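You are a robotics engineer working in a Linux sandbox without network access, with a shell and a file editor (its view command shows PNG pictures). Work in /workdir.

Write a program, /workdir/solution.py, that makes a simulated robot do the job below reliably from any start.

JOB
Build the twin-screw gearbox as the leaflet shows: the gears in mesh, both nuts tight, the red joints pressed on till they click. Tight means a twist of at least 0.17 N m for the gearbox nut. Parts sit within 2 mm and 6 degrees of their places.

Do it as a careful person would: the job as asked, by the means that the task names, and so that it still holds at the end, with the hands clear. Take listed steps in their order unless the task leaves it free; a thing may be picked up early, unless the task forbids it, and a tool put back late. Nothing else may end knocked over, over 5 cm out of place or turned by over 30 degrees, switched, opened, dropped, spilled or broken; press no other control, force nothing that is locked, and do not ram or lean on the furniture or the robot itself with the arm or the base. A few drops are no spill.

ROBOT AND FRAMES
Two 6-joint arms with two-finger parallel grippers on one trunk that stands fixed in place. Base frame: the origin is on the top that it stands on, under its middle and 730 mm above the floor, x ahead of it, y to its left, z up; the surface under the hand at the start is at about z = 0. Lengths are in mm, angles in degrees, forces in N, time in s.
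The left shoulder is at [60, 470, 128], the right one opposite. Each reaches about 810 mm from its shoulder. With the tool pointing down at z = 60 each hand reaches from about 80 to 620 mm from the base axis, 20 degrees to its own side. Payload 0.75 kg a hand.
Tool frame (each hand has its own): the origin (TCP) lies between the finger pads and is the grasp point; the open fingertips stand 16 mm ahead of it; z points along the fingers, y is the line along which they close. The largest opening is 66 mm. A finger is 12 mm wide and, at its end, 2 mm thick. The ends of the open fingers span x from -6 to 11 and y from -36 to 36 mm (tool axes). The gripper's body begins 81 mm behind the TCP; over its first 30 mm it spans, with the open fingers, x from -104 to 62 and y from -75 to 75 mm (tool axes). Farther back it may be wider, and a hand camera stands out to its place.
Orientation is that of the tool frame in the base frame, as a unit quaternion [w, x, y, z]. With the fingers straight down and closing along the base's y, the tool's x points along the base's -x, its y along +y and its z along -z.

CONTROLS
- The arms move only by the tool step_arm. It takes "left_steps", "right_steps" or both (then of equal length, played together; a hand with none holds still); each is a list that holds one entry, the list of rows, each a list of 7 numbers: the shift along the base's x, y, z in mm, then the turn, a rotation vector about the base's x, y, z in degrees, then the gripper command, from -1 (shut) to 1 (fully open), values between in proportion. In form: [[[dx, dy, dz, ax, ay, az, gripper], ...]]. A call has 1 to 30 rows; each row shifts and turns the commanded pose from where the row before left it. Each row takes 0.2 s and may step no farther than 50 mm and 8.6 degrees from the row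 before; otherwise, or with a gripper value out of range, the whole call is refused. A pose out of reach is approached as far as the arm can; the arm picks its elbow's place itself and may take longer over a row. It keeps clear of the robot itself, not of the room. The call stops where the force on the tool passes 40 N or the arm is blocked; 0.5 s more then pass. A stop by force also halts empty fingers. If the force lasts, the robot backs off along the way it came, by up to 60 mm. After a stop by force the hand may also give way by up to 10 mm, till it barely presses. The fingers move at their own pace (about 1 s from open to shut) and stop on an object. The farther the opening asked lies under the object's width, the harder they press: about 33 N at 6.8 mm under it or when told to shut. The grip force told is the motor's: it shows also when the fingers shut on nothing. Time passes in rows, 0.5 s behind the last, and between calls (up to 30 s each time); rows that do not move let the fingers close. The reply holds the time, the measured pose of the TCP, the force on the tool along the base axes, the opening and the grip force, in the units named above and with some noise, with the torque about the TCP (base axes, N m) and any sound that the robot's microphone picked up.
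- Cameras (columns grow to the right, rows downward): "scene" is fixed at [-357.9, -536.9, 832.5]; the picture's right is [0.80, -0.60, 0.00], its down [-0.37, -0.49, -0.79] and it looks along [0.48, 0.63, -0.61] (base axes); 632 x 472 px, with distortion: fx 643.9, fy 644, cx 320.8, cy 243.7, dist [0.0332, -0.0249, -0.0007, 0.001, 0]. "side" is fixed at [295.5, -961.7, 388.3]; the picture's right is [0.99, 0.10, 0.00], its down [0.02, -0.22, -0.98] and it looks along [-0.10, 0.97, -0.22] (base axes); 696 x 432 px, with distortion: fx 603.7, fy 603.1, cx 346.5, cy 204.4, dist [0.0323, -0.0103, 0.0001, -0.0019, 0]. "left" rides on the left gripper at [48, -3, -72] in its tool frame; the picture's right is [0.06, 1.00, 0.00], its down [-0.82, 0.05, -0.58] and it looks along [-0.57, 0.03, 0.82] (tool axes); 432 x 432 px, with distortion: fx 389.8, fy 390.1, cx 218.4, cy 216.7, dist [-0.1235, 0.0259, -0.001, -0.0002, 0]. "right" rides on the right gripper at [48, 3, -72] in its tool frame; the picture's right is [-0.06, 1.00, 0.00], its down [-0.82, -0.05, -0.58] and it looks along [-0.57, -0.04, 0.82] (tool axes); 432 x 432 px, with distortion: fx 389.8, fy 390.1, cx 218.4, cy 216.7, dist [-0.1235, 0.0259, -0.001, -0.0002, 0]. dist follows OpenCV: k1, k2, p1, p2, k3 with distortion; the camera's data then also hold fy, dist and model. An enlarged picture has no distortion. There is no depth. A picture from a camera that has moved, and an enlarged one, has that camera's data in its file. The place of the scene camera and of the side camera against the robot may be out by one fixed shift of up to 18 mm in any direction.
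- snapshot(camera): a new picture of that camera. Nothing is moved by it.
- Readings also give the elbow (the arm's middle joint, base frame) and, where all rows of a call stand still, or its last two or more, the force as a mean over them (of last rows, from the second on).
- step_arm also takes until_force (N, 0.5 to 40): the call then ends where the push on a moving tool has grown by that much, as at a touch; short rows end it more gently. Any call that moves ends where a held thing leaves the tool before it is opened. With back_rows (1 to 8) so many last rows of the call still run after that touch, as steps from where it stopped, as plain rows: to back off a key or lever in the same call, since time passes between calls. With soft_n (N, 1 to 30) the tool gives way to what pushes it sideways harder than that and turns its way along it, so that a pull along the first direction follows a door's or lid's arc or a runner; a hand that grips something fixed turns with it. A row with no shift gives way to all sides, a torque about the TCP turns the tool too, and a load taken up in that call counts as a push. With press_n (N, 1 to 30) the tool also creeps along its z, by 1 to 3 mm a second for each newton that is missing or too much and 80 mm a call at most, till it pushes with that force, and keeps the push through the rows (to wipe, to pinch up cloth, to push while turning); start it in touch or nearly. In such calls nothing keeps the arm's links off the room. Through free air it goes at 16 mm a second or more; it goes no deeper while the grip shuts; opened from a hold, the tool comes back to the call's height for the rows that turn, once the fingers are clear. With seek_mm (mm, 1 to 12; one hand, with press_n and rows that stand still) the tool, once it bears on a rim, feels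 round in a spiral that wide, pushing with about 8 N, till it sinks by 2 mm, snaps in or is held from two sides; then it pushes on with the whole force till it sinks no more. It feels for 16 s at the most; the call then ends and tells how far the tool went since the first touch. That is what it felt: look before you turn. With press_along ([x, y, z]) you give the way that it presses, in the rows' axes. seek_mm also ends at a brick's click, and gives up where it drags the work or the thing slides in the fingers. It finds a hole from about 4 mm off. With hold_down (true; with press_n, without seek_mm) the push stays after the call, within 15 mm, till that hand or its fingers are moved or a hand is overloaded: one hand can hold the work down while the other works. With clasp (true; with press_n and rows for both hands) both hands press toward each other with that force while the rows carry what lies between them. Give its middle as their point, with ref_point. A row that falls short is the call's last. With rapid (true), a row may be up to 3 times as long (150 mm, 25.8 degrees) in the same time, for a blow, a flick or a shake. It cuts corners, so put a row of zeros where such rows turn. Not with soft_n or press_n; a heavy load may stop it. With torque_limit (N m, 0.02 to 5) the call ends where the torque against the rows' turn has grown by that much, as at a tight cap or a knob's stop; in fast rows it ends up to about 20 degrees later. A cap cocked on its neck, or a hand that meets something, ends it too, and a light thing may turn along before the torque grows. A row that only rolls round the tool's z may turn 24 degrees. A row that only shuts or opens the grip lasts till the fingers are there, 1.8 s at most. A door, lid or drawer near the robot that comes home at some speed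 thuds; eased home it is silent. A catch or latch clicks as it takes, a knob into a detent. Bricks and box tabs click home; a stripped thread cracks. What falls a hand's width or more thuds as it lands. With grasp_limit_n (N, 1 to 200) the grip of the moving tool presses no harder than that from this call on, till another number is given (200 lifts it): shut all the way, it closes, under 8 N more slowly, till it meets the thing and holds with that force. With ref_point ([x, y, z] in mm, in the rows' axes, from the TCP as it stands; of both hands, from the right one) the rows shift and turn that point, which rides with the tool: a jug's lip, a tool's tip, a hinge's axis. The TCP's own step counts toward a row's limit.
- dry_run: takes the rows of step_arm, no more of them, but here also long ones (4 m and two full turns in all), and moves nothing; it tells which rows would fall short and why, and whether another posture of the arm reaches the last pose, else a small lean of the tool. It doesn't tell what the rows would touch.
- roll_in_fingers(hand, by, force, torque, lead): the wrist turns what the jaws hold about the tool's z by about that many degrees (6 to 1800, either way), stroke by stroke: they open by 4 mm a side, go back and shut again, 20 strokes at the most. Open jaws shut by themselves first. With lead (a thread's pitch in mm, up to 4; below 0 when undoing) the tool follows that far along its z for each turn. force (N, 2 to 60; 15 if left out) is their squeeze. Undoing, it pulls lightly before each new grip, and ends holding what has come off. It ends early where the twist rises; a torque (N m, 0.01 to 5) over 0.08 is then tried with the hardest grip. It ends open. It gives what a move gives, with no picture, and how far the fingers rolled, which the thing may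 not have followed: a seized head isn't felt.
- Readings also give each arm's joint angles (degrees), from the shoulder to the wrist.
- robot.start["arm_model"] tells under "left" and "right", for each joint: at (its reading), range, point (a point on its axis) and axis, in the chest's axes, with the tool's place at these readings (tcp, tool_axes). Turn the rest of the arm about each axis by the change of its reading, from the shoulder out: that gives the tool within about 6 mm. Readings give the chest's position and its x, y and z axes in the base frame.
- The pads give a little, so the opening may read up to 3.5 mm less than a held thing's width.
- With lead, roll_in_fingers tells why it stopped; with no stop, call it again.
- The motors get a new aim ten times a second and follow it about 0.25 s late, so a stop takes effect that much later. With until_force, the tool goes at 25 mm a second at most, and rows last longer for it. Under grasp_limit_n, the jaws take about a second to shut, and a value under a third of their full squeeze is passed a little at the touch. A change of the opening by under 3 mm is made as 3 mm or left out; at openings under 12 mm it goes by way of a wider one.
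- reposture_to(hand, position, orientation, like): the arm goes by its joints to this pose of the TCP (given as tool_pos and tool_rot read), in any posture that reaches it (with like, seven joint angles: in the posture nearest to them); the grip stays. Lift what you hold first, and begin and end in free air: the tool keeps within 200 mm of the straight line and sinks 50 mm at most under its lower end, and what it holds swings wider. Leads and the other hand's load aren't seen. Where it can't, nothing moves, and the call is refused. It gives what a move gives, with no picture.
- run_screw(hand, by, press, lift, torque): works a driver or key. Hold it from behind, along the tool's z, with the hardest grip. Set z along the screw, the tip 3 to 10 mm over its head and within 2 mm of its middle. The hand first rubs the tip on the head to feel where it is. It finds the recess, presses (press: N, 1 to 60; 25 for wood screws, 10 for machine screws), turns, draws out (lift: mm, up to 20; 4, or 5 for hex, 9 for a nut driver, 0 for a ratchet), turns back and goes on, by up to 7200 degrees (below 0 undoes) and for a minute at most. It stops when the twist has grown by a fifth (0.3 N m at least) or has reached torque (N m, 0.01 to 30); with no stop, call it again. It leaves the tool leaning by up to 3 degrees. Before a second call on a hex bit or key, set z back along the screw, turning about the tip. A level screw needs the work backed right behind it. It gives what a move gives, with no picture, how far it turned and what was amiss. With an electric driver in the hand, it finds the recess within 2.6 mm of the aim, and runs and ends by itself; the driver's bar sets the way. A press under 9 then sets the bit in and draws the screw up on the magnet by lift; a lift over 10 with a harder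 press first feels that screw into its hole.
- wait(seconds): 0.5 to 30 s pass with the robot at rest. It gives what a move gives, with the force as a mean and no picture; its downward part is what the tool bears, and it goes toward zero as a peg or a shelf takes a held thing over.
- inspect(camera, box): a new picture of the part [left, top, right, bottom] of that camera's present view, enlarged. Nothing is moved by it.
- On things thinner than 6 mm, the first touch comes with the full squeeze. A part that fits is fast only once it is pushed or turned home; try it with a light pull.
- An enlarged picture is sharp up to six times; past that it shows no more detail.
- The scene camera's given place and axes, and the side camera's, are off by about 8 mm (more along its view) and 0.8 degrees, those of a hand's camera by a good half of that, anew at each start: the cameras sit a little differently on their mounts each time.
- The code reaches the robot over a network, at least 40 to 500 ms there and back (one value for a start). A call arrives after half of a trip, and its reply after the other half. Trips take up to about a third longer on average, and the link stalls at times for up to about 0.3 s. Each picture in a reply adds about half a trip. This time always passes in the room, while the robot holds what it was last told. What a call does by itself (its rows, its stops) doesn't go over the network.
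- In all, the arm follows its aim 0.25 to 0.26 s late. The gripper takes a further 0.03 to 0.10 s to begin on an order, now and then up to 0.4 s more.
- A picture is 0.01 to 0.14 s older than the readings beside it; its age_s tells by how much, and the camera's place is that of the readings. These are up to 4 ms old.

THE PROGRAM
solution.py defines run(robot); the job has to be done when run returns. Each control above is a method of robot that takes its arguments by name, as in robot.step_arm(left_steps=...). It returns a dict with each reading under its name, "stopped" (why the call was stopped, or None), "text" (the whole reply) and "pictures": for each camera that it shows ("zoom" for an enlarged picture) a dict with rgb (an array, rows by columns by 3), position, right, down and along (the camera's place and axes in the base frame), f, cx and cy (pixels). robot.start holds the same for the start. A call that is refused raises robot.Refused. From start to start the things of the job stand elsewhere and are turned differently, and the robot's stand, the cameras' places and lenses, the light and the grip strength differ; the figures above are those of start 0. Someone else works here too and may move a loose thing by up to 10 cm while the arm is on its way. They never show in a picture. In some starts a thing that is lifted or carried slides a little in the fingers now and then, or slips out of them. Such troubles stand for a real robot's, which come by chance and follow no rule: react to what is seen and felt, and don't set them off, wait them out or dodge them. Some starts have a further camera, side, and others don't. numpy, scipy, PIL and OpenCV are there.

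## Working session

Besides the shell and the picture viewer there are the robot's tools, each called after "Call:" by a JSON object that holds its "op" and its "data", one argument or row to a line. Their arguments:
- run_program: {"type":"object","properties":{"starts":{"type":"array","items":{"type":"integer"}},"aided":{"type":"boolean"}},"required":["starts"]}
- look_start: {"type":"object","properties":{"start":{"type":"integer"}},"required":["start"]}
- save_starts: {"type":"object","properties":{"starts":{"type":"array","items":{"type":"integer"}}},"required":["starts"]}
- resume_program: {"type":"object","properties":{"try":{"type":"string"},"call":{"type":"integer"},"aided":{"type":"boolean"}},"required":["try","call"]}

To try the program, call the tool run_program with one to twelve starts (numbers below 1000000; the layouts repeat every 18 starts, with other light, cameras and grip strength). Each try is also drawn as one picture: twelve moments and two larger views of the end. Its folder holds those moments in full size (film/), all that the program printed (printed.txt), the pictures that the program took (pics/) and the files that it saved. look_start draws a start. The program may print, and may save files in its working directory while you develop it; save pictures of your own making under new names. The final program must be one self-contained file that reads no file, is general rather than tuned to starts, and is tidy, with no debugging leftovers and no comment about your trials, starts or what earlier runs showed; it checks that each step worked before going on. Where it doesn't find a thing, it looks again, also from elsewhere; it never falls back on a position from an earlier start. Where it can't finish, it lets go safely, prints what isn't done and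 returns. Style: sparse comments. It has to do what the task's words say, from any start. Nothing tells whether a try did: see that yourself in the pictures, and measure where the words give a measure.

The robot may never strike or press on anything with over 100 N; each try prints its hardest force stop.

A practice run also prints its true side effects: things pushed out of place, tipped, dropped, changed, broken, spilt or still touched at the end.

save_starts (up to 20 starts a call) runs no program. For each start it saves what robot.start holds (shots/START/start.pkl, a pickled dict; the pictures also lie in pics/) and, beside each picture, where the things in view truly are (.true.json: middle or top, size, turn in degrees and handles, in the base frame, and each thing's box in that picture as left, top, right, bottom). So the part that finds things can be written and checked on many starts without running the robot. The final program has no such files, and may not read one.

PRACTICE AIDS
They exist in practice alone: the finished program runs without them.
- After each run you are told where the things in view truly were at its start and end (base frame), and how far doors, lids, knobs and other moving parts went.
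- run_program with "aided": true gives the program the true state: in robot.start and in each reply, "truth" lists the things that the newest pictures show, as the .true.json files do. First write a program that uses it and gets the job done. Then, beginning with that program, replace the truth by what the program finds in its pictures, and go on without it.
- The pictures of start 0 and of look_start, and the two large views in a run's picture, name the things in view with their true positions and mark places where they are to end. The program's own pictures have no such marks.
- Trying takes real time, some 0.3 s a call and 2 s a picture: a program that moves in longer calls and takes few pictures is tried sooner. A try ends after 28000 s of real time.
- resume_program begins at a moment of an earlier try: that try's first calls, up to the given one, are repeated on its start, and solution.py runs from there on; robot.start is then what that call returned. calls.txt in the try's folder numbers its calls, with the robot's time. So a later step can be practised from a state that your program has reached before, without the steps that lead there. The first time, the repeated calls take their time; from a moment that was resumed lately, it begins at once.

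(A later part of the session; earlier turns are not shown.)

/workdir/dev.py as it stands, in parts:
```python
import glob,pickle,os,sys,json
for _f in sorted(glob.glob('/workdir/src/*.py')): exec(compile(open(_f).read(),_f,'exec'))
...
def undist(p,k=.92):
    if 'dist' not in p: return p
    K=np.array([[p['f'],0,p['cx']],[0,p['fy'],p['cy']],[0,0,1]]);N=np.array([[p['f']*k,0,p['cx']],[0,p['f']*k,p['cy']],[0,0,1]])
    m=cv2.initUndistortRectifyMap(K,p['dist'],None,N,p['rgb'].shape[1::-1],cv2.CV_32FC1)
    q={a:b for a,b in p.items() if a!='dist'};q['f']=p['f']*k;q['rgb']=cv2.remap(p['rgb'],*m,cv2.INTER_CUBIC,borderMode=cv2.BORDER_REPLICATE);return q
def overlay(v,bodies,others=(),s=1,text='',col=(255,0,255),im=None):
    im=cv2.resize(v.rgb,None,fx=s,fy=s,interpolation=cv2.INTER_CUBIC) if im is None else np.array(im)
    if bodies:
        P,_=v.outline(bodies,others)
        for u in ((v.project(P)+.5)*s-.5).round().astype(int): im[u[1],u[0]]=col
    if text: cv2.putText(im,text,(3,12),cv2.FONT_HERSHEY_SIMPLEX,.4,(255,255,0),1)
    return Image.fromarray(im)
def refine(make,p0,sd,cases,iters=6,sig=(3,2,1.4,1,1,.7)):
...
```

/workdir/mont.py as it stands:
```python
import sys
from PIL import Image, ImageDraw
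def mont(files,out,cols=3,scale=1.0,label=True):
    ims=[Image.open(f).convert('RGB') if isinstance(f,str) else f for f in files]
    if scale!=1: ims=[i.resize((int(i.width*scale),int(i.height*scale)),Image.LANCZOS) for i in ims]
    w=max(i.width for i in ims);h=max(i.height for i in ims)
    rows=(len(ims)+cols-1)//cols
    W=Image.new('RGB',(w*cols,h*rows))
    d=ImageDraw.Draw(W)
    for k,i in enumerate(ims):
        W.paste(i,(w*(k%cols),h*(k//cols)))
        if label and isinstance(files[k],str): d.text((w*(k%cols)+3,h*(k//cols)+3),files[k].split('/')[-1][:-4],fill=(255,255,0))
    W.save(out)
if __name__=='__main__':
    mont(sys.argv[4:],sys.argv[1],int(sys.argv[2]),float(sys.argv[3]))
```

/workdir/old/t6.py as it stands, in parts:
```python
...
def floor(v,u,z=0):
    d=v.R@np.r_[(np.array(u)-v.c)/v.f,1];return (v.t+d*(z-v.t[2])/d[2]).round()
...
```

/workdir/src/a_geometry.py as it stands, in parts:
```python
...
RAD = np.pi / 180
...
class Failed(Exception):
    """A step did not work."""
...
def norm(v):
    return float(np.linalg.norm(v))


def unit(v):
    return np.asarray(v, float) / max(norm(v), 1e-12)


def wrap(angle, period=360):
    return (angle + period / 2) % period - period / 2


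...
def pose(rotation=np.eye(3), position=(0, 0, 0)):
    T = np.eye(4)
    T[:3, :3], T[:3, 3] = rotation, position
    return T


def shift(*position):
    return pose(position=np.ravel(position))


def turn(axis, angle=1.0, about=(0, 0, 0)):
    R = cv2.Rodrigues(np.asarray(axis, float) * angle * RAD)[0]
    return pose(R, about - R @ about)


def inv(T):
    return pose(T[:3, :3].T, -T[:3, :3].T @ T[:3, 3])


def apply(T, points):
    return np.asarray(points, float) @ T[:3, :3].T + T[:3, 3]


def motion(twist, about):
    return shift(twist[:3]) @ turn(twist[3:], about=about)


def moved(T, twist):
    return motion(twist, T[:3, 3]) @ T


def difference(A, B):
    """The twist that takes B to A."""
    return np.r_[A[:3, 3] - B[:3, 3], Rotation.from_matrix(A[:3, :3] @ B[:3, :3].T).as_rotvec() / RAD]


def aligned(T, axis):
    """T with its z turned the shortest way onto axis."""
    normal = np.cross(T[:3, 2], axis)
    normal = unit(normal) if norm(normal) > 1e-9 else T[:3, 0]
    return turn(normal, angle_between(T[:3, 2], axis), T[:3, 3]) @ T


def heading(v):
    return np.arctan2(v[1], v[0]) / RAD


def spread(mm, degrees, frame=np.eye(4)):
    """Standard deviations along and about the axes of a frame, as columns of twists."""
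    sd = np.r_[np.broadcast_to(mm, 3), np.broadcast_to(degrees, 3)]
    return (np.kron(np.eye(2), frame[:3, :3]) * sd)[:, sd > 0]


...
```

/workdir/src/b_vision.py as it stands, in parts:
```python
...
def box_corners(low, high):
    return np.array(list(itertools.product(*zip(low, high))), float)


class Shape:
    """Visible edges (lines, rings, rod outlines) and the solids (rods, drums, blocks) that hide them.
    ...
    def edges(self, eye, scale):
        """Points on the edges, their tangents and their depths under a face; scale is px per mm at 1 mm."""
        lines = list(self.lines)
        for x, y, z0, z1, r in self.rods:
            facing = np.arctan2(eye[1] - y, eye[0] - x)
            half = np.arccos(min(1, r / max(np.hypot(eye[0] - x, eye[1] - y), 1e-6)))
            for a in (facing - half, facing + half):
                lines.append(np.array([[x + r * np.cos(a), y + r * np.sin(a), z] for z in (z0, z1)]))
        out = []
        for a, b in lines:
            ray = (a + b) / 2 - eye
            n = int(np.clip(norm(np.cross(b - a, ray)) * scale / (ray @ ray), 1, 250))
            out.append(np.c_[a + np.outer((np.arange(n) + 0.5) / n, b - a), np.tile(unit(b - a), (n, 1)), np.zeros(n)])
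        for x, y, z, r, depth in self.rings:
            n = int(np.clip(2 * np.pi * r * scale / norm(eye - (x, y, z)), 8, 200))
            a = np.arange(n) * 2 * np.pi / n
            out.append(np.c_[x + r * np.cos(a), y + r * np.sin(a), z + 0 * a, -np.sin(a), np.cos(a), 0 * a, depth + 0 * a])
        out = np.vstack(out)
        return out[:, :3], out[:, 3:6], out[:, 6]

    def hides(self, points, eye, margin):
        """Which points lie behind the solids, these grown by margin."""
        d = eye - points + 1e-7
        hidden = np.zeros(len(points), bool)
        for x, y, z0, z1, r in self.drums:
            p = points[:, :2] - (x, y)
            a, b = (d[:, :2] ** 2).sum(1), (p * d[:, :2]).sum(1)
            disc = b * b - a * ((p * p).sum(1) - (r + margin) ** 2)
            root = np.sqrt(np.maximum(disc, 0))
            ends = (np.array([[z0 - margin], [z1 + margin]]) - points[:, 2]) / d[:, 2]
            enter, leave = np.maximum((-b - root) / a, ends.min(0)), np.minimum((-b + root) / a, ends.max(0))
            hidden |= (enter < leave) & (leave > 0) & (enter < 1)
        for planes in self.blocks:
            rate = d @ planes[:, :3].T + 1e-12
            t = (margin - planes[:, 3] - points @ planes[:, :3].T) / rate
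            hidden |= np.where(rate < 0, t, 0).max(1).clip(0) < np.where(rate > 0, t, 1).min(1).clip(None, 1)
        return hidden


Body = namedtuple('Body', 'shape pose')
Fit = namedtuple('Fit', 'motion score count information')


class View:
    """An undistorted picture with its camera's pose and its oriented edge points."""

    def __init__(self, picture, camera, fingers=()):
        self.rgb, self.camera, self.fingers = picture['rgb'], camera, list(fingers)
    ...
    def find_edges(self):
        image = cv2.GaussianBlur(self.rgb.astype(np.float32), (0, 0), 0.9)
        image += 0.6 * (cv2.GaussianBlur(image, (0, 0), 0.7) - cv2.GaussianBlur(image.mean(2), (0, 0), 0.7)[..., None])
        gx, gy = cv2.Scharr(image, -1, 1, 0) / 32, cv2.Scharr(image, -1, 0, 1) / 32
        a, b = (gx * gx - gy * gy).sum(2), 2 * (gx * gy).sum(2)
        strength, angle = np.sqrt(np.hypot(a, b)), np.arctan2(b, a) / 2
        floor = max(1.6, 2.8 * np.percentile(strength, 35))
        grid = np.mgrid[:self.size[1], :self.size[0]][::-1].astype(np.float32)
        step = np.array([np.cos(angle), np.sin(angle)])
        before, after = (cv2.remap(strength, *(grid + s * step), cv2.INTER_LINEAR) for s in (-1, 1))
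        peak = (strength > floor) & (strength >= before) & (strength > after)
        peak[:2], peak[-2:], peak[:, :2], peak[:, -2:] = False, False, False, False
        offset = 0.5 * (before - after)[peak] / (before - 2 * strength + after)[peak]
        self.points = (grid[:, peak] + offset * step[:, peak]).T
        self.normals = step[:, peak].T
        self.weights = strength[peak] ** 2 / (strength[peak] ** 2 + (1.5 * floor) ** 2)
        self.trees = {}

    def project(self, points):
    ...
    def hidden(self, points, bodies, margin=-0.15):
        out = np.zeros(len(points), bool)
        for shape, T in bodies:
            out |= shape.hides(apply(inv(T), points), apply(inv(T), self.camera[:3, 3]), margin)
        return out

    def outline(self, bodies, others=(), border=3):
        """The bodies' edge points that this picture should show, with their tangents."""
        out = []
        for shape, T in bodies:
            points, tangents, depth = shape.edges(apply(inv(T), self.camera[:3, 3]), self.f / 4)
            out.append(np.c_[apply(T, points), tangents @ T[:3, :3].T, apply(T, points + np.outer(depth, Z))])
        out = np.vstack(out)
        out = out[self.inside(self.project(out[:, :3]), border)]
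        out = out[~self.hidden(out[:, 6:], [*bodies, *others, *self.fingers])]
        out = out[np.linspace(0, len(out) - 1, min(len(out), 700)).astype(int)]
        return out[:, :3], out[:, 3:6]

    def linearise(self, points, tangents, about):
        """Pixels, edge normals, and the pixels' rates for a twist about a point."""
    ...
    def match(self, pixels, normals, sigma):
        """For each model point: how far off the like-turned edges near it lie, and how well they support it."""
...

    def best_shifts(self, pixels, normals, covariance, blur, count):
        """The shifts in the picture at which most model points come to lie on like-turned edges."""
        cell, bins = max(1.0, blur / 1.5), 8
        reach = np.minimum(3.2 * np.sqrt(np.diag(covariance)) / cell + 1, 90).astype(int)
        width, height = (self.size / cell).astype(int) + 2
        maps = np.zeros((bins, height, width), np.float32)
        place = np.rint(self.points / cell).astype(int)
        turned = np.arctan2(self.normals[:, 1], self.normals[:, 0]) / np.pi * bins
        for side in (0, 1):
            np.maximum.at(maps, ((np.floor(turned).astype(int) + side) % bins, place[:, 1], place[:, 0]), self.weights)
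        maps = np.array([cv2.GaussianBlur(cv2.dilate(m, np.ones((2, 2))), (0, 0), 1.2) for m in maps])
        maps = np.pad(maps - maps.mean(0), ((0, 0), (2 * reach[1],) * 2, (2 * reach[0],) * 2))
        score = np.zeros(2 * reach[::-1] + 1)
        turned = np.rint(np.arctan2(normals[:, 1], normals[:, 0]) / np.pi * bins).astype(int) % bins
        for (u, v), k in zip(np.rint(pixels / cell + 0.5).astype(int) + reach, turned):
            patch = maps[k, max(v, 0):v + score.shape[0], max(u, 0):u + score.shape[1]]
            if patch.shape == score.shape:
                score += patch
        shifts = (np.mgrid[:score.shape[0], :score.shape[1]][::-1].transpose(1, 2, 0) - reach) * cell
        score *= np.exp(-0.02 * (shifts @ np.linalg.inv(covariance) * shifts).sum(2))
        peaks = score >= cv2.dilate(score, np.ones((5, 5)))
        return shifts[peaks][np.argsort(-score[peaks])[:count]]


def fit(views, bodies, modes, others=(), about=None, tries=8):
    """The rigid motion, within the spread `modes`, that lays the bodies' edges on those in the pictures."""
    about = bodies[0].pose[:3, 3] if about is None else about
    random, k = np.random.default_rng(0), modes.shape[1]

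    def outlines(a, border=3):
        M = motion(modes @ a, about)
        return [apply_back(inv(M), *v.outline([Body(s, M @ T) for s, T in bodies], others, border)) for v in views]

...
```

View /workdir/pics/m.png

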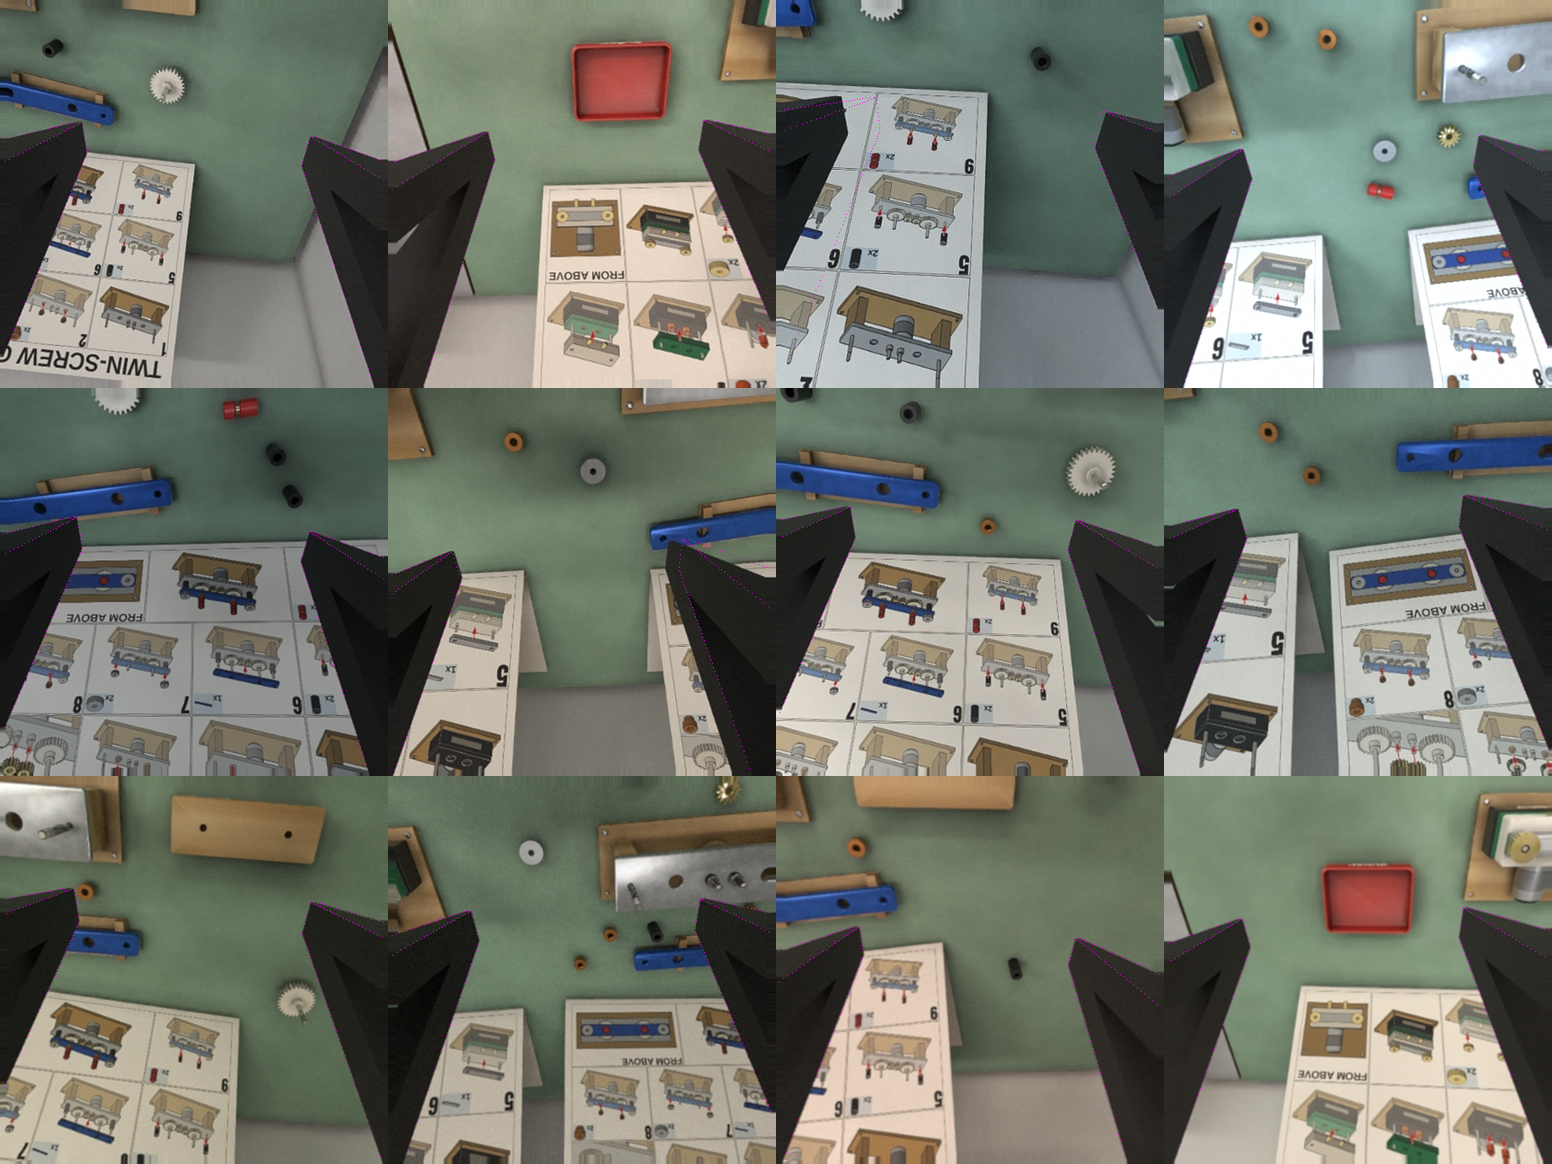

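```bash
cd /workdir
python3 - <<'E'
s=open('src/b_vision.py').read()
a=s.index("        out = []\n        for a, b in lines:");b=s.index("        for x, y, z, r, depth in self.rings:")
s=s[:a]+'''        a, b = np.array(lines).reshape(-1, 2, 3).transpose(1, 0, 2)
        ray = (a + b) / 2 - eye
        counts = (np.linalg.norm(np.cross(b - a, ray), axis=1) * scale / (ray * ray).sum(1)).clip(1, 250).astype(int)
        line = np.repeat(np.arange(len(a)), counts)
        share = (np.arange(len(line)) - (np.cumsum(counts) - counts)[line] + 0.5) / counts[line]
        span = (b - a)[line]
        out = [np.c_[a[line] + share[:, None] * span, span / np.linalg.norm(span, axis=1, keepdims=True), 0 * share]]
'''+s[b:]
s=s.replace('''        return hidden

''','''        return hidden

    def distance(self, points):
        """How far the points lie outside the solids."""
        out = [(points @ planes[:, :3].T + planes[:, 3]).max(1) for planes in self.blocks]
        for x, y, z0, z1, r in self.drums:
            gaps = np.c_[np.hypot(*(points[:, :2] - (x, y)).T) - r, abs(points[:, 2] - (z0 + z1) / 2) - (z1 - z0) / 2]
            out.append(np.hypot(*gaps.clip(0).T) + gaps.max(1).clip(None, 0))
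        return np.min(out, 0)

''',1)
s=s.replace("out = out[~self.hidden(out[:, 6:], [*bodies, *others, *self.fingers])]","out = out[~self.hidden(out[:, 6:], [*bodies, *others]) & ~self.hidden(out[:, :3], self.fingers, 0.4)]")
s=s.replace("        self.trees = {}\n","        self.trees, self.maps = {}, {}\n")
a=s.index("    def best_shifts");b=s.index("def fit(")
s=s[:a]+'''    def edge_maps(self, cell):
        """One blurred map of the edges for each of eight directions."""
        if cell not in self.maps:
            maps = np.zeros((8, *(self.size[::-1] / cell + 2).astype(int)), np.float32)
            u, v = np.rint(self.points / cell).astype(int).T
            turned = np.floor(np.arctan2(self.normals[:, 1], self.normals[:, 0]) / np.pi * 8).astype(int)
            for side in (0, 1):
                np.maximum.at(maps, ((turned + side) % 8, v, u), self.weights)
            maps = np.array([cv2.GaussianBlur(cv2.dilate(m, np.ones((2, 2))), (0, 0), 1.2) for m in maps])
            self.maps[cell] = maps - maps.mean(0)
        return self.maps[cell]

    def best_shifts(self, pixels, normals, covariance, blur, count):
        """The shifts in the picture at which most model points come to lie on like-turned edges."""
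        cell = blur / 1.5
        reach = np.minimum(3.2 * np.sqrt(np.diag(covariance)) / cell + 1, 90).astype(int)
        maps = np.pad(self.edge_maps(cell), ((0, 0), (2 * reach[1],) * 2, (2 * reach[0],) * 2))
        score = np.zeros(2 * reach[::-1] + 1, np.float32)
        turned = np.rint(np.arctan2(normals[:, 1], normals[:, 0]) / np.pi * 8).astype(int) % 8
        for (u, v), k in zip(np.rint(pixels / cell + 0.5).astype(int) + reach, turned):
            patch = maps[k, max(v, 0):v + score.shape[0], max(u, 0):u + score.shape[1]]
            if patch.shape == score.shape:
                score += patch
        shifts = (np.mgrid[:score.shape[0], :score.shape[1]][::-1].transpose(1, 2, 0) - reach) * cell
        score *= np.exp(-0.02 * (shifts @ np.linalg.inv(covariance) * shifts).sum(2))
        peaks = score >= cv2.dilate(score, np.ones((5, 5)))
        return shifts[peaks][np.argsort(-score[peaks])[:count]]


def fit(views, bodies, modes, others=(), about=None, tries=8):
    """The rigid motion, within the spread `modes`, that lays the bodies' edges on those in the pictures."""
    about = bodies[0].pose[:3, 3] if about is None else about
    random, k = np.random.default_rng(0), modes.shape[1]

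    def carry(M, points, tangents):
        return apply(M, points), tangents @ M[:3, :3].T

    def outlines(a, border=3):
        M = motion(modes @ a, about)
        return [carry(inv(M), *v.outline([Body(s, M @ T) for s, T in bodies], others, border)) for v in views]

    def descend(a, samples, sigmas):
        for sigma in sigmas:
            M, centre = motion(modes @ a, about), about + (modes @ a)[:3]
            H, g, support = np.zeros((6, 6)), np.zeros(6), []
            for view, sample in zip(views, samples):
                pixels, normals, rate = view.linearise(*carry(M, *sample), centre)
                offset, weight = view.match(pixels, normals, sigma)
                J = np.einsum('ni,nij->nj', normals, rate)
                H += (J.T * weight) @ J / (4 * sigma ** 2)
                g += (J.T * weight) @ offset / (4 * sigma ** 2)
                support.append(weight)
            step = np.linalg.solve(modes.T @ H @ modes + np.eye(k), modes.T @ g - a)
            a = a + step * (1.4 if sigma > 1 else 1)
        return a, np.concatenate(support), H

    samples = outlines(np.zeros(k), -60)
    lead, sample = max(zip(views, samples), key=lambda pair: len(pair[1][0]))
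    if len(sample[0]) < 8:
        return Fit(np.eye(4), 0.0, 0, np.zeros((6, 6)))
    pixels, _, rate = lead.linearise(*sample, about)
    mean = rate.mean(0) @ modes
    covariance = mean @ mean.T + np.eye(2)
    gain = mean.T @ np.linalg.inv(covariance)
    free = np.eye(k) - gain @ mean
    warp = np.sqrt((((rate @ modes - mean) @ free) ** 2).sum((1, 2)).mean())
    blur = float(np.clip(np.round(warp * 0.4), 2, 5))
    starts = [np.zeros(k)]
    for n in range(tries if warp > 1.2 else 1):
        a = free @ random.normal(size=k) * (n > 0)
        shifted, normals, _ = lead.linearise(*carry(motion(modes @ a, about), *sample), about)
        starts += [a + gain @ offset for offset in lead.best_shifts(shifted, normals, covariance, blur, 1 if n else 3)]
    schedule = [blur] * 3 + [s for s in (4.0, 3.0, 3.0, 2.0, 2.0) if s < blur] + [1.4, 1.4, 1.0, 1.0]
    a = max((descend(a, samples, schedule) for a in starts), key=lambda f: f[1].sum() - f[0] @ f[0])[0]
    for sigmas in ([1.4, 1.0, 1.0], [0.7] * 3):
        a, support, H = descend(a, outlines(a), sigmas)
    return Fit(motion(modes @ a, about), float(support.mean()) if len(support) else 0.0, len(support), H)


'''
s=s.replace("    pixels, _, rate = lead.linearise(*sample, about)\n","    rate = lead.linearise(*sample, about)[2]\n")
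open('src/b_vision.py','w').write(s)
E
cat > src/c_shapes.py <<'E'
# ---------------------------------------------------------------- the shapes of things

TIP, PAD = 16.0, 4.0    # the fingertips' z and their middle's x in the tool frame
PLATE, HOLES, PINS, STUDS = 74.0, 42.0, 10.5, 84.0


def finger_section(side, back):
    return [(x, side * y, TIP - back) for x in (PAD + 5.05 + 0.204 * back, PAD - 5.05 - 0.32 * back)
            for y in (0.078 * back, 1.5 + 0.42 * back)]


def finger_shape(side):
    tip, root = finger_section(side, 0), finger_section(side, 70)
    return Shape(lines=[(tip[0], tip[2]), (tip[0], tip[1]), *zip(tip[:3], root)], blocks=[tip + root])


def rectangle(x, y, z, corner):
    return [((s * x, corner - y, z), (s * x, y - corner, z)) for s in (-1, 1)] + \
           [((corner - x, s * y, z), (x - corner, s * y, z)) for s in (-1, 1)]


def base_shape():
    rings, rods = [], []
    blocks = [box_corners((-26, -98, PLATE - 6), (26, 98, PLATE)), box_corners((-40, -108, 0), (40, 108, 8))]
    for s in (-1, 1):
        rings += [(0, s * HOLES, PLATE, 6.5, 0), (0, s * PINS, 82, 5.5, 0), (0, s * PINS, 99, 2.3, 0),
                  (0, s * STUDS, 122.5, 2.3, 0), (0, s * STUDS, PLATE, 2.9, 0)]
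        rods += [(0, s * PINS, PLATE, 82, 5.5), (0, s * PINS, 82, 98.3, 3), (0, s * STUDS, PLATE, 121.8, 2.9)]
        blocks.append(box_corners((-22, s * 78, 8), (22, s * 95, PLATE - 6)))
    return Shape(rectangle(26, 98, PLATE, 4) + rectangle(40, 108, 8, 4), rings, rods, [(0, 0, 20, PLATE - 6, 16)], blocks)


FINGERS = {side: finger_shape(side) for side in (-1, 1)}
BASE = base_shape()


E
cat > src/d_arm.py <<'E'
# ---------------------------------------------------------------- arms

JOINTS = [0, 1, 3, 4, 5, 6]
POSTURES = np.array([[-170, 170], [-60, 66], [14, 160], [-100, 100], [12, 121], [-168, 168]])
ERROR_SPREAD = np.array([30, 30, 12, .3, .3, 2] + [1, 1, 1.5, 3, 3, 3] + [.01, .7, .7, 1.5, 1.5, .01] + [1, 1, 1.5, .4, .4, .4])
SLACK = np.diag([.5, .5, .5, .15, .15, .15]) ** 2


class Linkage:
    """An arm's kinematics as its motors read them."""

    def __init__(self, model, chest):
        self.rest = np.array(model['at'])[JOINTS]
        self.axes = np.array([unit(model['axis'][j]) for j in JOINTS])
        self.points = np.array(model['point'])[JOINTS] + chest
        self.tool = pose(nearest_rotation(np.array(model['tool_axes']).T), np.array(model['tcp']) + chest)

    def chain(self, q):
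        """The tool's pose, and each joint's axis and a point on it."""
        T, axes, points = np.eye(4), np.empty((6, 3)), np.empty((6, 3))
        for j in range(6):
            axes[j], points[j] = T[:3, :3] @ self.axes[j], T[:3, :3] @ self.points[j] + T[:3, 3]
            T = T @ turn(self.axes[j], q[j] - self.rest[j], self.points[j])
        return T @ self.tool, axes, points


def joint_twists(T, axes, points):
    return np.c_[np.cross(axes, T[:3, 3] - points) * RAD, axes].T


def solve_joints(chain, target, q):
    """Joint angles near q that give the target pose, or None."""
    scale = np.r_[1, 1, 1, 3, 3, 3]
    for _ in range(20):
        T, axes, points = chain(q)
        error = difference(target, T) * scale
        if norm(error) < 0.02:
            return q
        J = joint_twists(T, axes, points) * scale[:, None]
        step = np.linalg.solve(J.T @ J + 0.003 * np.eye(6), J.T @ error)
        q = q + step / max(1, abs(step).max() / 25)
    return None


def camera_pose(picture):
    return pose(nearest_rotation(np.c_[picture['right'], picture['down'], picture['along']]), picture['position'])


class Arm:
    """One arm: where it truly is, and how to move it in spite of its joints' friction."""

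    def __init__(self, robot, name):
        self.robot, self.name = robot, name
        self.linkage = Linkage(robot.start['arm_model'][name], np.array(robot.start['chest position']))
        self.errors, self.covariance, self.sightings = np.zeros(24), np.diag(ERROR_SPREAD ** 2), []
        self.read(robot.start)
        self.given_mount = inv(self.linkage.chain(self.q)[0]) @ camera_pose(robot.start['pictures'][name])
        self.mount = self.given_mount
        self.lens = robot.start['pictures'][name]
        self.command, self.grip, self.load = self.q, 1.0, None
        # command = q + bias + play, where the play lies within the friction's dead band
        self.bias, self.play, self.band = np.zeros(6), np.zeros(6), np.array([.18, .55, .3, .12, .2, .1])

    def read(self, reply):
        w, x, y, z = reply[self.name + '_tool_rot']
        told = pose(Rotation.from_quat([x, y, z, w]).as_matrix(), reply[self.name + '_tool_pos'])
        self.update_joints(told, np.array(reply[self.name + '_joint angles'])[JOINTS])
        self.width, self.force = reply[self.name + '_gripper_width'], np.array(reply[self.name + '_contact_force'])
        self.reply = reply

    def update_joints(self, told, near):
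        q = solve_joints(self.linkage.chain, told, near)
        self.q = near if q is None else q

    # ---- calibration

    def levers(self, q):
        T, axes, points = self.linkage.chain(q)
        return np.cross(axes, apply(T, (0, 0, -100)) - points)[:, 2] / 300

    def chain(self, q):
        """Like Linkage.chain, with the errors of the stand, the joints' zeros, their sag and the flange."""
        stand, zeros, sag, flange = self.errors.reshape(4, 6)
        T, axes, points = self.linkage.chain(q + zeros + sag * self.levers(q))
        S = motion(stand, self.linkage.points[0])
        return S @ T @ motion(flange, np.zeros(3)), axes @ S[:3, :3].T, apply(S, points)

    def sensitivity(self, q):
        T, axes, points = self.chain(q)
        J = joint_twists(T, axes, points)
        return T, np.hstack([transfer(T[:3, 3] - points[0]), J, J * self.levers(q), np.kron(np.eye(2), T[:3, :3])])

    def doubt(self, about):
        """The spread of the hand's true pose, as twists about a point."""
        T, J = self.sensitivity(self.q)
        return transfer(about - T[:3, 3]) @ np.linalg.cholesky(J @ self.covariance @ J.T + 2 * SLACK)

    def learn(self, seen, about):
        """Takes in a fit of something fixed, which shows where the hand truly is."""
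        tool = inv(seen.motion) @ self.tool
        away = transfer(tool[:3, 3] - about)
        noise = away @ np.linalg.inv(seen.information + 1e-4 * np.eye(6)) @ away.T
        self.sightings.append((self.q, tool, np.linalg.inv(4 * noise + SLACK)))
        for rounds in range(4):
            H, g = np.diag(ERROR_SPREAD ** -2), -self.errors * ERROR_SPREAD ** -2
            for q, tool, W in self.sightings:
                T, J = self.sensitivity(q)
                miss = difference(tool, T)
                W = W / (1 + (rounds > 1) * (miss @ W @ miss) / 25)
                H, g = H + J.T @ W @ J, g + J.T @ W @ miss
            self.covariance = np.linalg.inv(H)
            self.errors = self.errors + self.covariance @ g

    @property
    def tool(self):
        return self.chain(self.q)[0]

    @property
    def shoulder(self):
        return self.chain(self.q)[2][1]

    # ---- looking

    def fingers(self, tool, width):
        return [Body(shape, tool @ shift(0, side * width / 2, 0)) for side, shape in FINGERS.items()]

    def view(self, picture, q, width):
        tool = self.chain(q)[0]
        return View(picture, tool @ self.mount, self.fingers(tool, width))

    def picture(self, points=None, least=72):
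        """A new picture of the hand's camera, enlarged on the points if there are any."""
        size = np.array(self.lens['rgb'].shape[1::-1])
        low, side = np.zeros(2), size.min()
        if points is not None:
            ahead = apply(inv(self.tool @ self.mount), points)
            pixels = ahead[:, :2] / np.maximum(ahead[:, 2:], 1) * self.lens['f'] + (self.lens['cx'], self.lens['cy'])
            pixels = pixels.clip(0, size)
            side = np.clip(np.ptp(pixels, axis=0).max(), least, side)
            low = ((pixels.min(0) + pixels.max(0) - side) / 2).clip(0, size - side)
        box = [int(v) for v in (*low, *(low + side))]
        picture = self.robot.inspect(camera=self.name, box=box)['pictures']['zoom']
        self.update_joints(camera_pose(picture) @ inv(self.given_mount), self.q)
        return picture

    def look(self, points=None, least=72):
        picture = self.picture(points, least)
        return self.view(picture, self.q, self.width)

    def find_mount(self):
        """Finds from the open fingers in its picture how the camera sits on the hand."""
        view = View(self.picture(), self.given_mount)
        seen = fit([view], self.fingers(np.eye(4), self.width), spread(4.5, 0.4), about=np.zeros(3), tries=40)
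        if seen.score > 0.6:
            self.mount = inv(seen.motion) @ self.given_mount
        return seen.score > 0.6

    # ---- moving

    def joints_for(self, T, near=None):
        """The joint angles for a true tool pose, or None where it is out of reach."""
        if near is None:
            wrist = apply(T, (0, 0, -200)) - self.shoulder
            if not 150 < norm(wrist) < 602:
                return None
            near = np.array([0.0, 15, 80, 0, 85, 0])
            start, axes, points = self.chain(near)
            swing = wrap(heading(wrist) - heading(start[:3, 3] - points[0]))
            near[0] = swing * np.sign(axes[0, 2])
            near[5] = wrap(heading(aligned(T, -Z)[:3, 0]) - heading(start[:3, 0]) - swing) * np.sign(axes[5, 2])
        q = solve_joints(self.chain, T, near)
        if q is None:
            return None
        q = wrap(q)
        return q if ((q > POSTURES[:, 0]) & (q < POSTURES[:, 1])).all() else None

    def send(self, commands, stride=36, **options):
        """Runs the commanded pose through a list of joint angles; returns why it stopped, if it did."""
        rows, last = [], self.linkage.chain(self.command)[0]
        for a, b in zip([self.command, *commands], commands):
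            way = difference(self.linkage.chain(b)[0], last)
            sweep = max(norm(way[:3]), 6 * abs(b - a)[:3].max())
            count = int(max(sweep / stride, abs(b - a).max() / 6.5, norm(way[3:]) / 7)) + 1
            for q in np.linspace(a, b, count + 1)[1:]:
                T = self.linkage.chain(q)[0]
                rows.append([*difference(T, last).tolist(), self.grip])
                last = T
        for first in range(0, len(rows), 30):
            self.read(self.robot.step_arm(**{self.name + '_steps': [rows[first:first + 30]]}, **options))
            if self.reply['stopped']:
                self.command = self.q
                return self.reply['stopped']
        self.command = commands[-1]
        return None

    def commands_for(self, waypoints):
        """Commands that lead the joints through the waypoints, taking up the play at each reversal."""
        commands, play, at = [], self.play, self.q
        for q in waypoints:
            taken_up = np.where(abs(q - at) > 0.06, np.sign(q - at) * self.band, play)
            if abs(taken_up - play).max() > 0.3 and abs(q - at).max() > 0.8:
                commands.append(at + self.bias + taken_up)
            commands.append(q + self.bias + taken_up)
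            play, at = taken_up, q
        return commands, play

    def follow(self, waypoints, **options):
        """Moves through free air, and learns from where the joints come to rest."""
        before, (commands, play) = self.q, self.commands_for(waypoints)
        stopped = self.send(commands, **options)
        if stopped:
            self.play = np.zeros(6)
            raise Failed(f'the {self.name} arm was stopped: {stopped}')
        short = (waypoints[-1] - self.q) * np.sign(play)
        if abs(waypoints[-1] - before).max() < 4 and len(waypoints) == 1:
            reversed_ = (play * self.play < 0) & (abs(self.q - before) > 0.1)
            self.band = (self.band + 0.15 * reversed_ * short.clip(-.6, .6)).clip(0.03, 1.5)
        stuck = abs(self.q - before) < 0.1
        self.play = np.where(stuck & (short > 0), play * 0.9, play)
        self.bias = self.command - self.q - self.play
        if abs(self.bias).max() > 6:
            self.command, self.bias = self.q, np.zeros(6)

    def line_to(self, T, spacing=20):
        """Waypoints on the straight line to T."""
        start, waypoints = self.tool, [self.q]
        way = difference(T, start)
        count = int(max(norm(way[:3]) / spacing, norm(way[3:]) / 10)) + 1
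        for share in np.arange(1, count + 1) / count:
            waypoints.append(solve_joints(self.chain, moved(start, way * share), waypoints[-1]))
            if waypoints[-1] is None:
                raise Failed(f'the {self.name} arm does not reach')
        return waypoints[1:]

    def move_to(self, T, within=None, **options):
        self.follow(self.line_to(T), **options)
        for _ in range(5):
            if within is None or norm(difference(T, self.tool)[:3]) < within:
                break
            self.follow(self.line_to(T))

    def set_opening(self, width, **options):
        self.grip = float(np.clip(width / 33 - 1, -1, 1))
        self.read(self.robot.step_arm(**{self.name + '_steps': [[[0, 0, 0, 0, 0, 0, self.grip]]]}, **options))


E
python3 - <<'E'
s=open('/workdir/src/a_geometry.py').read()
s=s.replace('''def aligned(T, axis):''','''def transfer(offset):
    """Turns twists about one point into twists about a point at this offset from it."""
    M = np.eye(6)
    M[:3, 3:] = np.cross(np.eye(3), offset).T * RAD
    return M


def nearest_rotation(M):
    left, _, right = np.linalg.svd(M)
    return left @ right


def aligned(T, axis):''')
s=s.replace('''    return np.r_[A[:3, 3] - B[:3, 3], Rotation.from_matrix(A[:3, :3] @ B[:3, :3].T).as_rotvec() / RAD]''','''    return np.r_[A[:3, 3] - B[:3, 3], Rotation.from_matrix(A[:3, :3] @ B[:3, :3].T).as_rotvec() / RAD]''')
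open('/workdir/src/a_geometry.py','w').write(s)
E
cat > t_cal.py <<'E'
from dev import *
import time
class R: start=pickle.load(open('shots/0/start.pkl','rb'))
log=[e for e in pickle.load(open('runs/004_start0/log.pkl','rb')) if e[0]=='pic' and e[1]=='left']
A=Arm(R,'left')
t=time.time();v=View(undist(R.start['pictures']['left']),A.given_mount);f=fit([v],A.fingers(np.eye(4),65.9),spread(4.5,.4),about=np.zeros(3),tries=40);A.mount=inv(f.motion)@A.given_mount;print(f.score,difference(f.motion,np.eye(4)),time.time()-t)
B=shift(290,110,0);ims=[];cases=[]
for e in log:
    A.read(e[4]);p=e[3]['pictures']['zoom'];A.update_joints(camera_pose(p)@inv(A.given_mount),A.q)
    t=time.time();v=A.view(p,A.q,A.width);c=apply(B,(0,0,PLATE))
    f=fit([v],[Body(BASE,B)],A.doubt(c),about=c,tries=16);t1=time.time()-t
    print('%.2f'%f.score,f.count,difference(f.motion@shift(c),shift(c)),'%.2f'%t1)
    if f.score>.35: A.learn(f,c)
    cases.append(dict(views=[v],T=f.motion@B,modes=spread(3,1)))
    ims.append(overlay(v,[Body(BASE,f.motion@B)],text='%.2f'%f.score))
print(A.errors.reshape(4,6));print(np.sqrt(np.diag(A.covariance)).reshape(4,6))
mont(ims[:48:4],'pics/m.png',4,.9);pickle.dump(cases,open('basecases.pkl','wb'))
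E
python3 t_cal.py
```

```text
0.805667074385027 [ 0.14 -0.21 -0.8   0.13  0.54  0.48] 0.5011875629425049
0.74 351 [ 9.91 19.6  -3.78  5.77 -0.28 -2.71] 0.37
0.74 329 [ 0.13  0.29 -0.81  0.02 -0.17 -0.03] 0.09
0.77 328 [ 0.34 -0.45  1.54  0.09 -0.08 -0.18] 0.19
0.66 397 [ 0.64 -0.15 -0.46  0.02  0.1   0.06] 0.09
0.70 371 [ 0.28 -0.57 -0.47 -0.1  -0.01  0.  ] 0.09
0.72 355 [ 0.2  -0.65  0.5  -0.04 -0.01  0.06] 0.09
0.69 364 [ 0.32 -0.23  0.41 -0.08 -0.26 -0.16] 0.08
0.66 319 [-0.3  -0.37  0.45 -0.06 -0.19 -0.2 ] 0.08
0.69 390 [ 2.13 -0.34  0.26 -0.26 -0.25 -0.41] 0.08
0.68 355 [-0.5   0.28 -0.14  0.09  0.16  0.01] 0.09
0.72 348 [-0.37  0.09 -0.1   0.11  0.07  0.03] 0.09
0.67 407 [ 0.54 -0.41 -0.11  0.03 -0.2   0.25] 0.10
0.76 336 [ 0.15 -0.24  0.52  0.03 -0.01  0.08] 0.09
0.69 334 [ 0.29 -0.1  -0.03  0.03 -0.58  0.13] 0.10
0.75 336 [ 0.1   0.16 -0.1   0.05 -0.08  0.08] 0.10
0.74 372 [ 0.39  0.54  0.19  0.11 -0.09  0.03] 0.10
0.79 390 [ 0.62  0.4   0.34  0.19  0.11 -0.2 ] 0.09
0.75 368 [ 0.19  0.46  0.74  0.03 -0.14 -0.03] 0.10
0.73 305 [-0.06  0.08  0.15  0.07  0.12 -0.02] 0.10
0.70 325 [ 0.65  0.02  0.19  0.03 -0.09 -0.12] 0.10
0.76 287 [-0.15 -0.19 -0.13 -0.03 -0.03 -0.02] 0.09
0.66 330 [ 0.01  0.15 -0.46 -0.    0.25 -0.05] 0.10
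0.72 325 [ 0.09  0.18 -0.04 -0.01 -0.01 -0.05] 0.10
0.73 257 [ 0.25  0.03 -0.09  0.02 -0.05 -0.01] 0.09
0.75 275 [-0.1   0.53 -0.15  0.05 -0.03  0.01] 0.09
0.79 266 [ 0.76  0.22  0.26 -0.03 -0.26 -0.26] 0.09
0.78 289 [-0.18 -0.28 -0.13 -0.08 -0.05  0.08] 0.09
0.77 280 [-0.07  0.2   0.17  0.06 -0.09  0.02] 0.09
0.77 297 [-0.76  0.74  0.34 -0.06  0.1  -0.05] 0.10
0.78 361 [-0.74  0.19 -0.2  -0.01  0.09  0.12] 0.10
0.77 307 [ 0.27 -0.   -0.26 -0.06 -0.09 -0.06] 0.08
0.75 308 [ 0.08  0.02 -0.17  0.02 -0.07 -0.01] 0.09
0.74 357 [ 0.49 -0.07  0.25 -0.05 -0.07  0.16] 0.09
0.79 296 [-0.12 -0.04 -0.21 -0.02 -0.12 -0.  ] 0.09
0.80 325 [-0.26 -0.06 -0.55 -0.09  0.04  0.02] 0.09
0.22 285 [-0.85  0.56 -0.04  0.08  0.11  0.11] 0.10
0.76 321 [ 0.14  0.15 -0.1  -0.02  0.06  0.03] 0.10
0.68 302 [ 1.52 -0.17  0.23 -0.07  0.03 -0.31] 0.09
0.72 302 [-0.07 -0.04 -0.19 -0.04  0.01  0.07] 0.09
0.75 349 [-0.12 -0.02  0.11  0.02  0.1  -0.03] 0.10
0.77 353 [ 0.2   0.04  0.15  0.06  0.03 -0.09] 0.10
0.73 307 [-0.08  0.24  0.11  0.01  0.13 -0.13] 0.09
0.73 334 [-0.2  -0.08  0.17  0.04 -0.04  0.06] 0.08
0.71 337 [-0.08 -0.17 -0.25 -0.06 -0.23  0.09] 0.09
0.73 349 [-0.21  0.03  0.12  0.09  0.14  0.03] 0.10
[[-17.41   5.58  -0.69  -0.08   0.51   0.56]
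 [ -0.14  -0.    -0.68   2.62  -3.93   1.73]
 [  0.     0.11   0.11  -0.5   -0.43  -0.  ]
 [ -1.15  -0.06   0.37   0.01  -0.05  -0.03]]
[[1.37 1.   1.51 0.22 0.15 0.91]
 [0.9  0.38 0.54 0.07 0.16 0.44]
 [0.01 0.18 0.49 0.68 0.67 0.01]
 [0.15 0.18 0.94 0.05 0.05 0.4 ]]
```

View /workdir/pics/m.png

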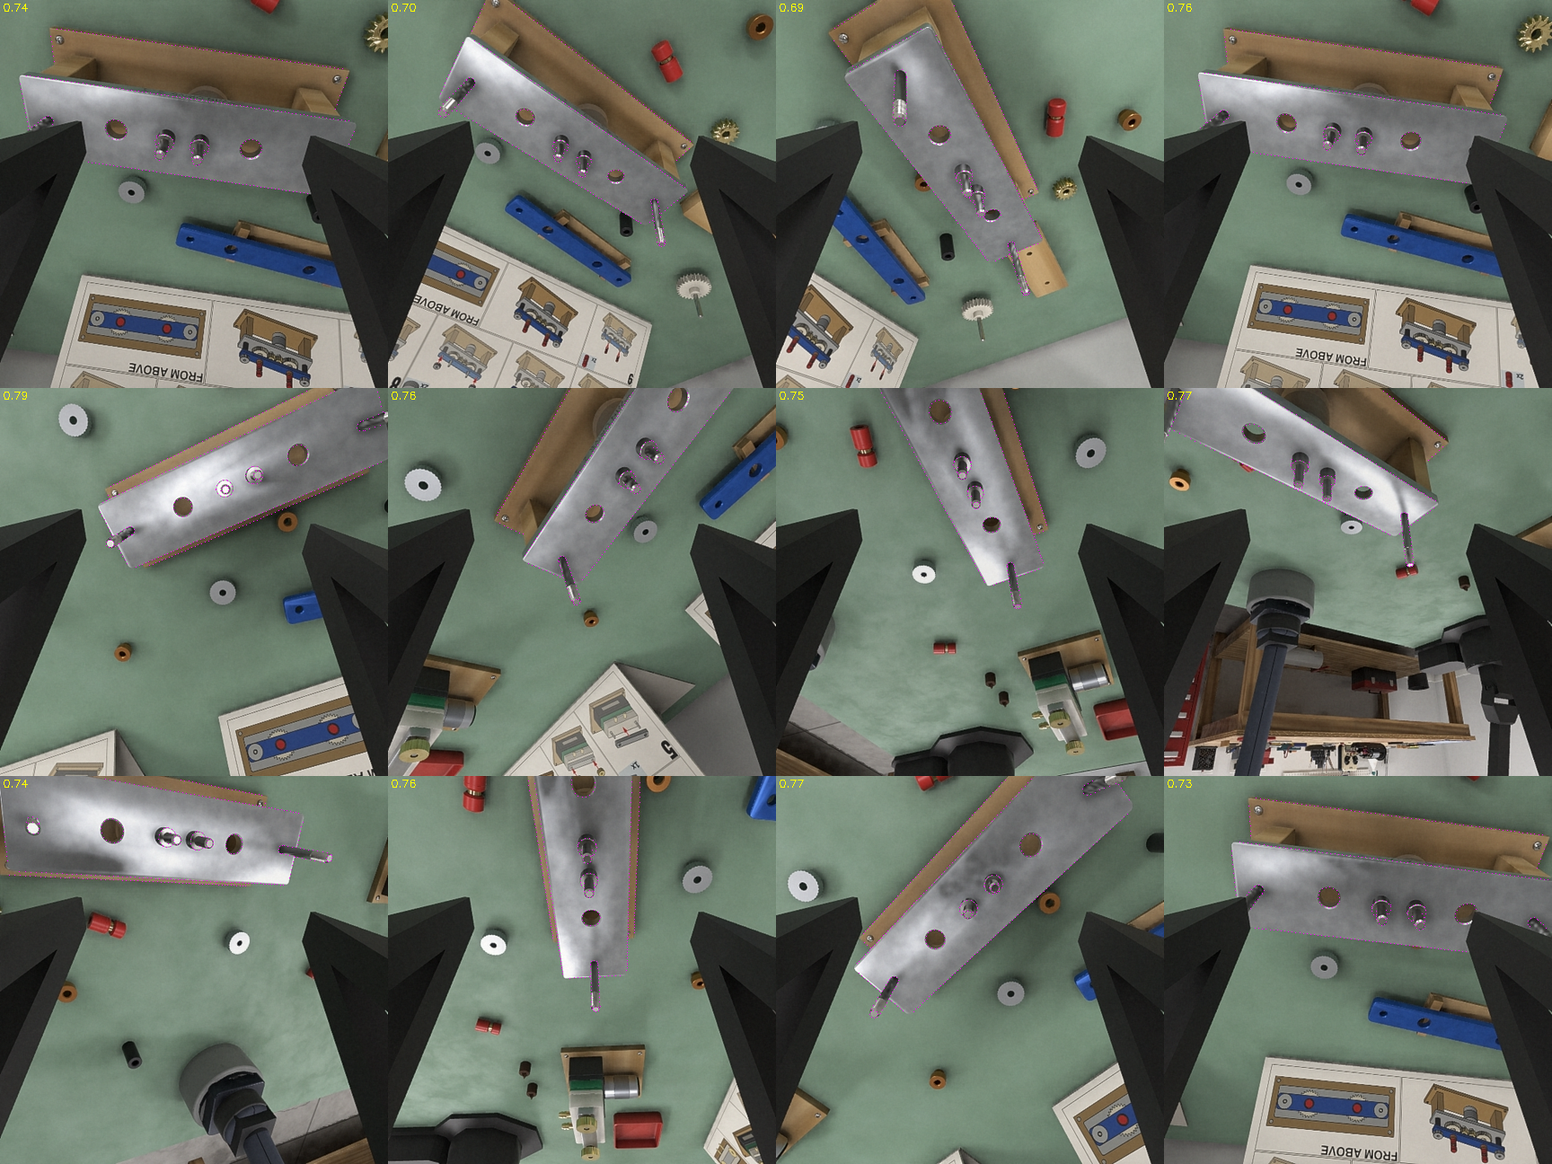

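```bash
cd /workdir; cat > t_base.py <<'E'
from dev import *
cases=pickle.load(open('basecases.pkl','rb'))
def make(p,arg):
    g=type('G',(),p);rings, rods = [], []
    blocks = [box_corners((-g.W, -g.L, PLATE - 6), (g.W, g.L, PLATE)), box_corners((-g.fw, -g.fl, 0), (g.fw, g.fl, g.fz))]
    for s in (-1, 1):
        rings += [(0, s * HOLES, PLATE+g.hz, g.hr, 0), (0, s * PINS, g.cz, g.cr, 0), (0, s * PINS, g.pz, g.pt, 0),
                  (0, s * STUDS, g.sz, g.st, 0), (0, s * STUDS, PLATE+g.hz, g.sr, 0)]
        rods += [(0, s * PINS, PLATE, g.cz, g.cr), (0, s * PINS, g.cz, g.pz-.7, g.pr), (0, s * STUDS, PLATE, g.sz-.7, g.sr)]
        blocks.append(box_corners((-22, s * 78, 8), (22, s * 95, PLATE - 6)))
    return [Body(Shape(rectangle(g.W, g.L, PLATE, 4) + rectangle(g.fw, g.fl, g.fz, 4), rings, rods, [(0, 0, 20, PLATE - 6, 16)], blocks),np.eye(4))]
p0=dict(W=26,L=98,fw=40,fl=108,fz=8,hr=6.5,hz=0.001,cz=82,cr=5.5,pz=99,pt=2.3,pr=3,sz=122.5,st=2.3,sr=2.9)
cases=cases[:35]+cases[36:]
p=refine(make,p0,{k:1 for k in p0},cases,sig=(1.4,1,1,.7,.7,.7))
E
sed -i 's/^import glob,pickle,os,sys,json/import glob,pickle,os,sys,json,__main__/; $ a for _n in ("View","Body","Shape"): globals()[_n].__module__="dev"' dev.py; python3 t_cal.py >/dev/null; python3 t_base.py
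```

```text
{'W': '26.004+-0.020', 'L': '97.918+-0.067', 'fw': '39.890+-0.054', 'fl': '108.152+-0.141', 'fz': '8.164+-0.211', 'hr': '6.500+-1.000', 'hz': '0.001+-1.000', 'cz': '81.342+-0.118', 'cr': '5.478+-0.029', 'pz': '98.929+-0.134', 'pt': '2.193+-0.044', 'pr': '2.838+-0.044', 'sz': '122.210+-0.138', 'st': '1.869+-0.050', 'sr': '2.807+-0.028'} score 0.75
```

```bash
cd /workdir; cat > t_x.py <<'E'
from dev import *
c=pickle.load(open('basecases.pkl','rb'))[0];v=c['views'][0];T=c['T']
P,_=v.outline([Body(BASE,T)]);P=apply(inv(T),P);print(len(P),(abs(np.hypot(P[:,0],abs(P[:,1])-42)-6.5)<.1).sum())
eye=apply(inv(T),v.camera[:3,3]);P,_,d=BASE.edges(eye,v.f/4);k=abs(np.hypot(P[:,0],abs(P[:,1])-42)-6.5)<.1;print(k.sum(),BASE.hides(P[k],eye,-.15).sum(),v.hidden(apply(T,P[k]),v.fingers,.4).sum(),P[k][:3],BASE.rings[:2])
E
python3 t_x.py; grep -n "for x, y, z, r, depth" -B3 -A6 src/b_vision.py
```

```text
352 35
35 0 0 [[  6.5  -42.    74.  ]
 [  6.06 -39.65  74.  ]
 [  4.8  -37.62  74.  ]] [(0, -42.0, 74.0, 6.5, 0), (0, -10.5, 82, 5.5, 0)]
35-        share = (np.arange(len(line)) - (np.cumsum(counts) - counts)[line] + 0.5) / counts[line]
36-        span = (b - a)[line]
37-        out = [np.c_[a[line] + share[:, None] * span, span / np.linalg.norm(span, axis=1, keepdims=True), 0 * share]]
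38:        for x, y, z, r, depth in self.rings:
39-            n = int(np.clip(2 * np.pi * r * scale / norm(eye - (x, y, z)), 8, 200))
40-            a = np.arange(n) * 2 * np.pi / n
41-            out.append(np.c_[x + r * np.cos(a), y + r * np.sin(a), z + 0 * a, -np.sin(a), np.cos(a), 0 * a, depth + 0 * a])
42-        out = np.vstack(out)
43-        return out[:, :3], out[:, 3:6], out[:, 6]
44-
```

```bash
cd /workdir; cat > t_x.py <<'E'
exec(open('t_base.py').read().split('cases=cases[:35]')[0])
c=cases[0];v=c['views'][0];T=c['T']
sh=make(p0,0)[0].shape
P,Tn=v.outline([Body(sh,T)]);Q=apply(inv(T),P);k=abs(np.hypot(Q[:,0],abs(Q[:,1])-42)-6.5)<.1;print(len(P),k.sum())
u,n,_=v.linearise(P,Tn,T[:3,3]);print(v.match(u[k],n[k],1))
E
python3 t_x.py
```

```text
352 35
(array([-0.64, -0.85, -0.56, -0.01,  0.7 ,  0.71,  0.54,  0.48,  0.44,  0.43,  0.48,  0.43,  0.19, -0.22, -0.65, -0.86, -0.75, -0.72, -0.36, -0.74, -0.58, -0.62,  0.28,  0.58,  0.49,  0.37,  0.23,
        0.23,  0.22,  0.32,  0.49,  0.46,  0.29, -0.32, -0.78]), array([0.39, 0.48, 0.64, 0.93, 0.71, 0.73, 0.81, 0.89, 0.88, 0.85, 0.86, 0.88, 0.94, 0.95, 0.81, 0.68, 0.36, 0.43, 0.51, 0.54, 0.51, 0.76, 0.84, 0.73, 0.86, 0.89, 0.93, 0.93, 0.91, 0.94, 0.78, 0.85,
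       0.88, 0.92, 0.71]))
```

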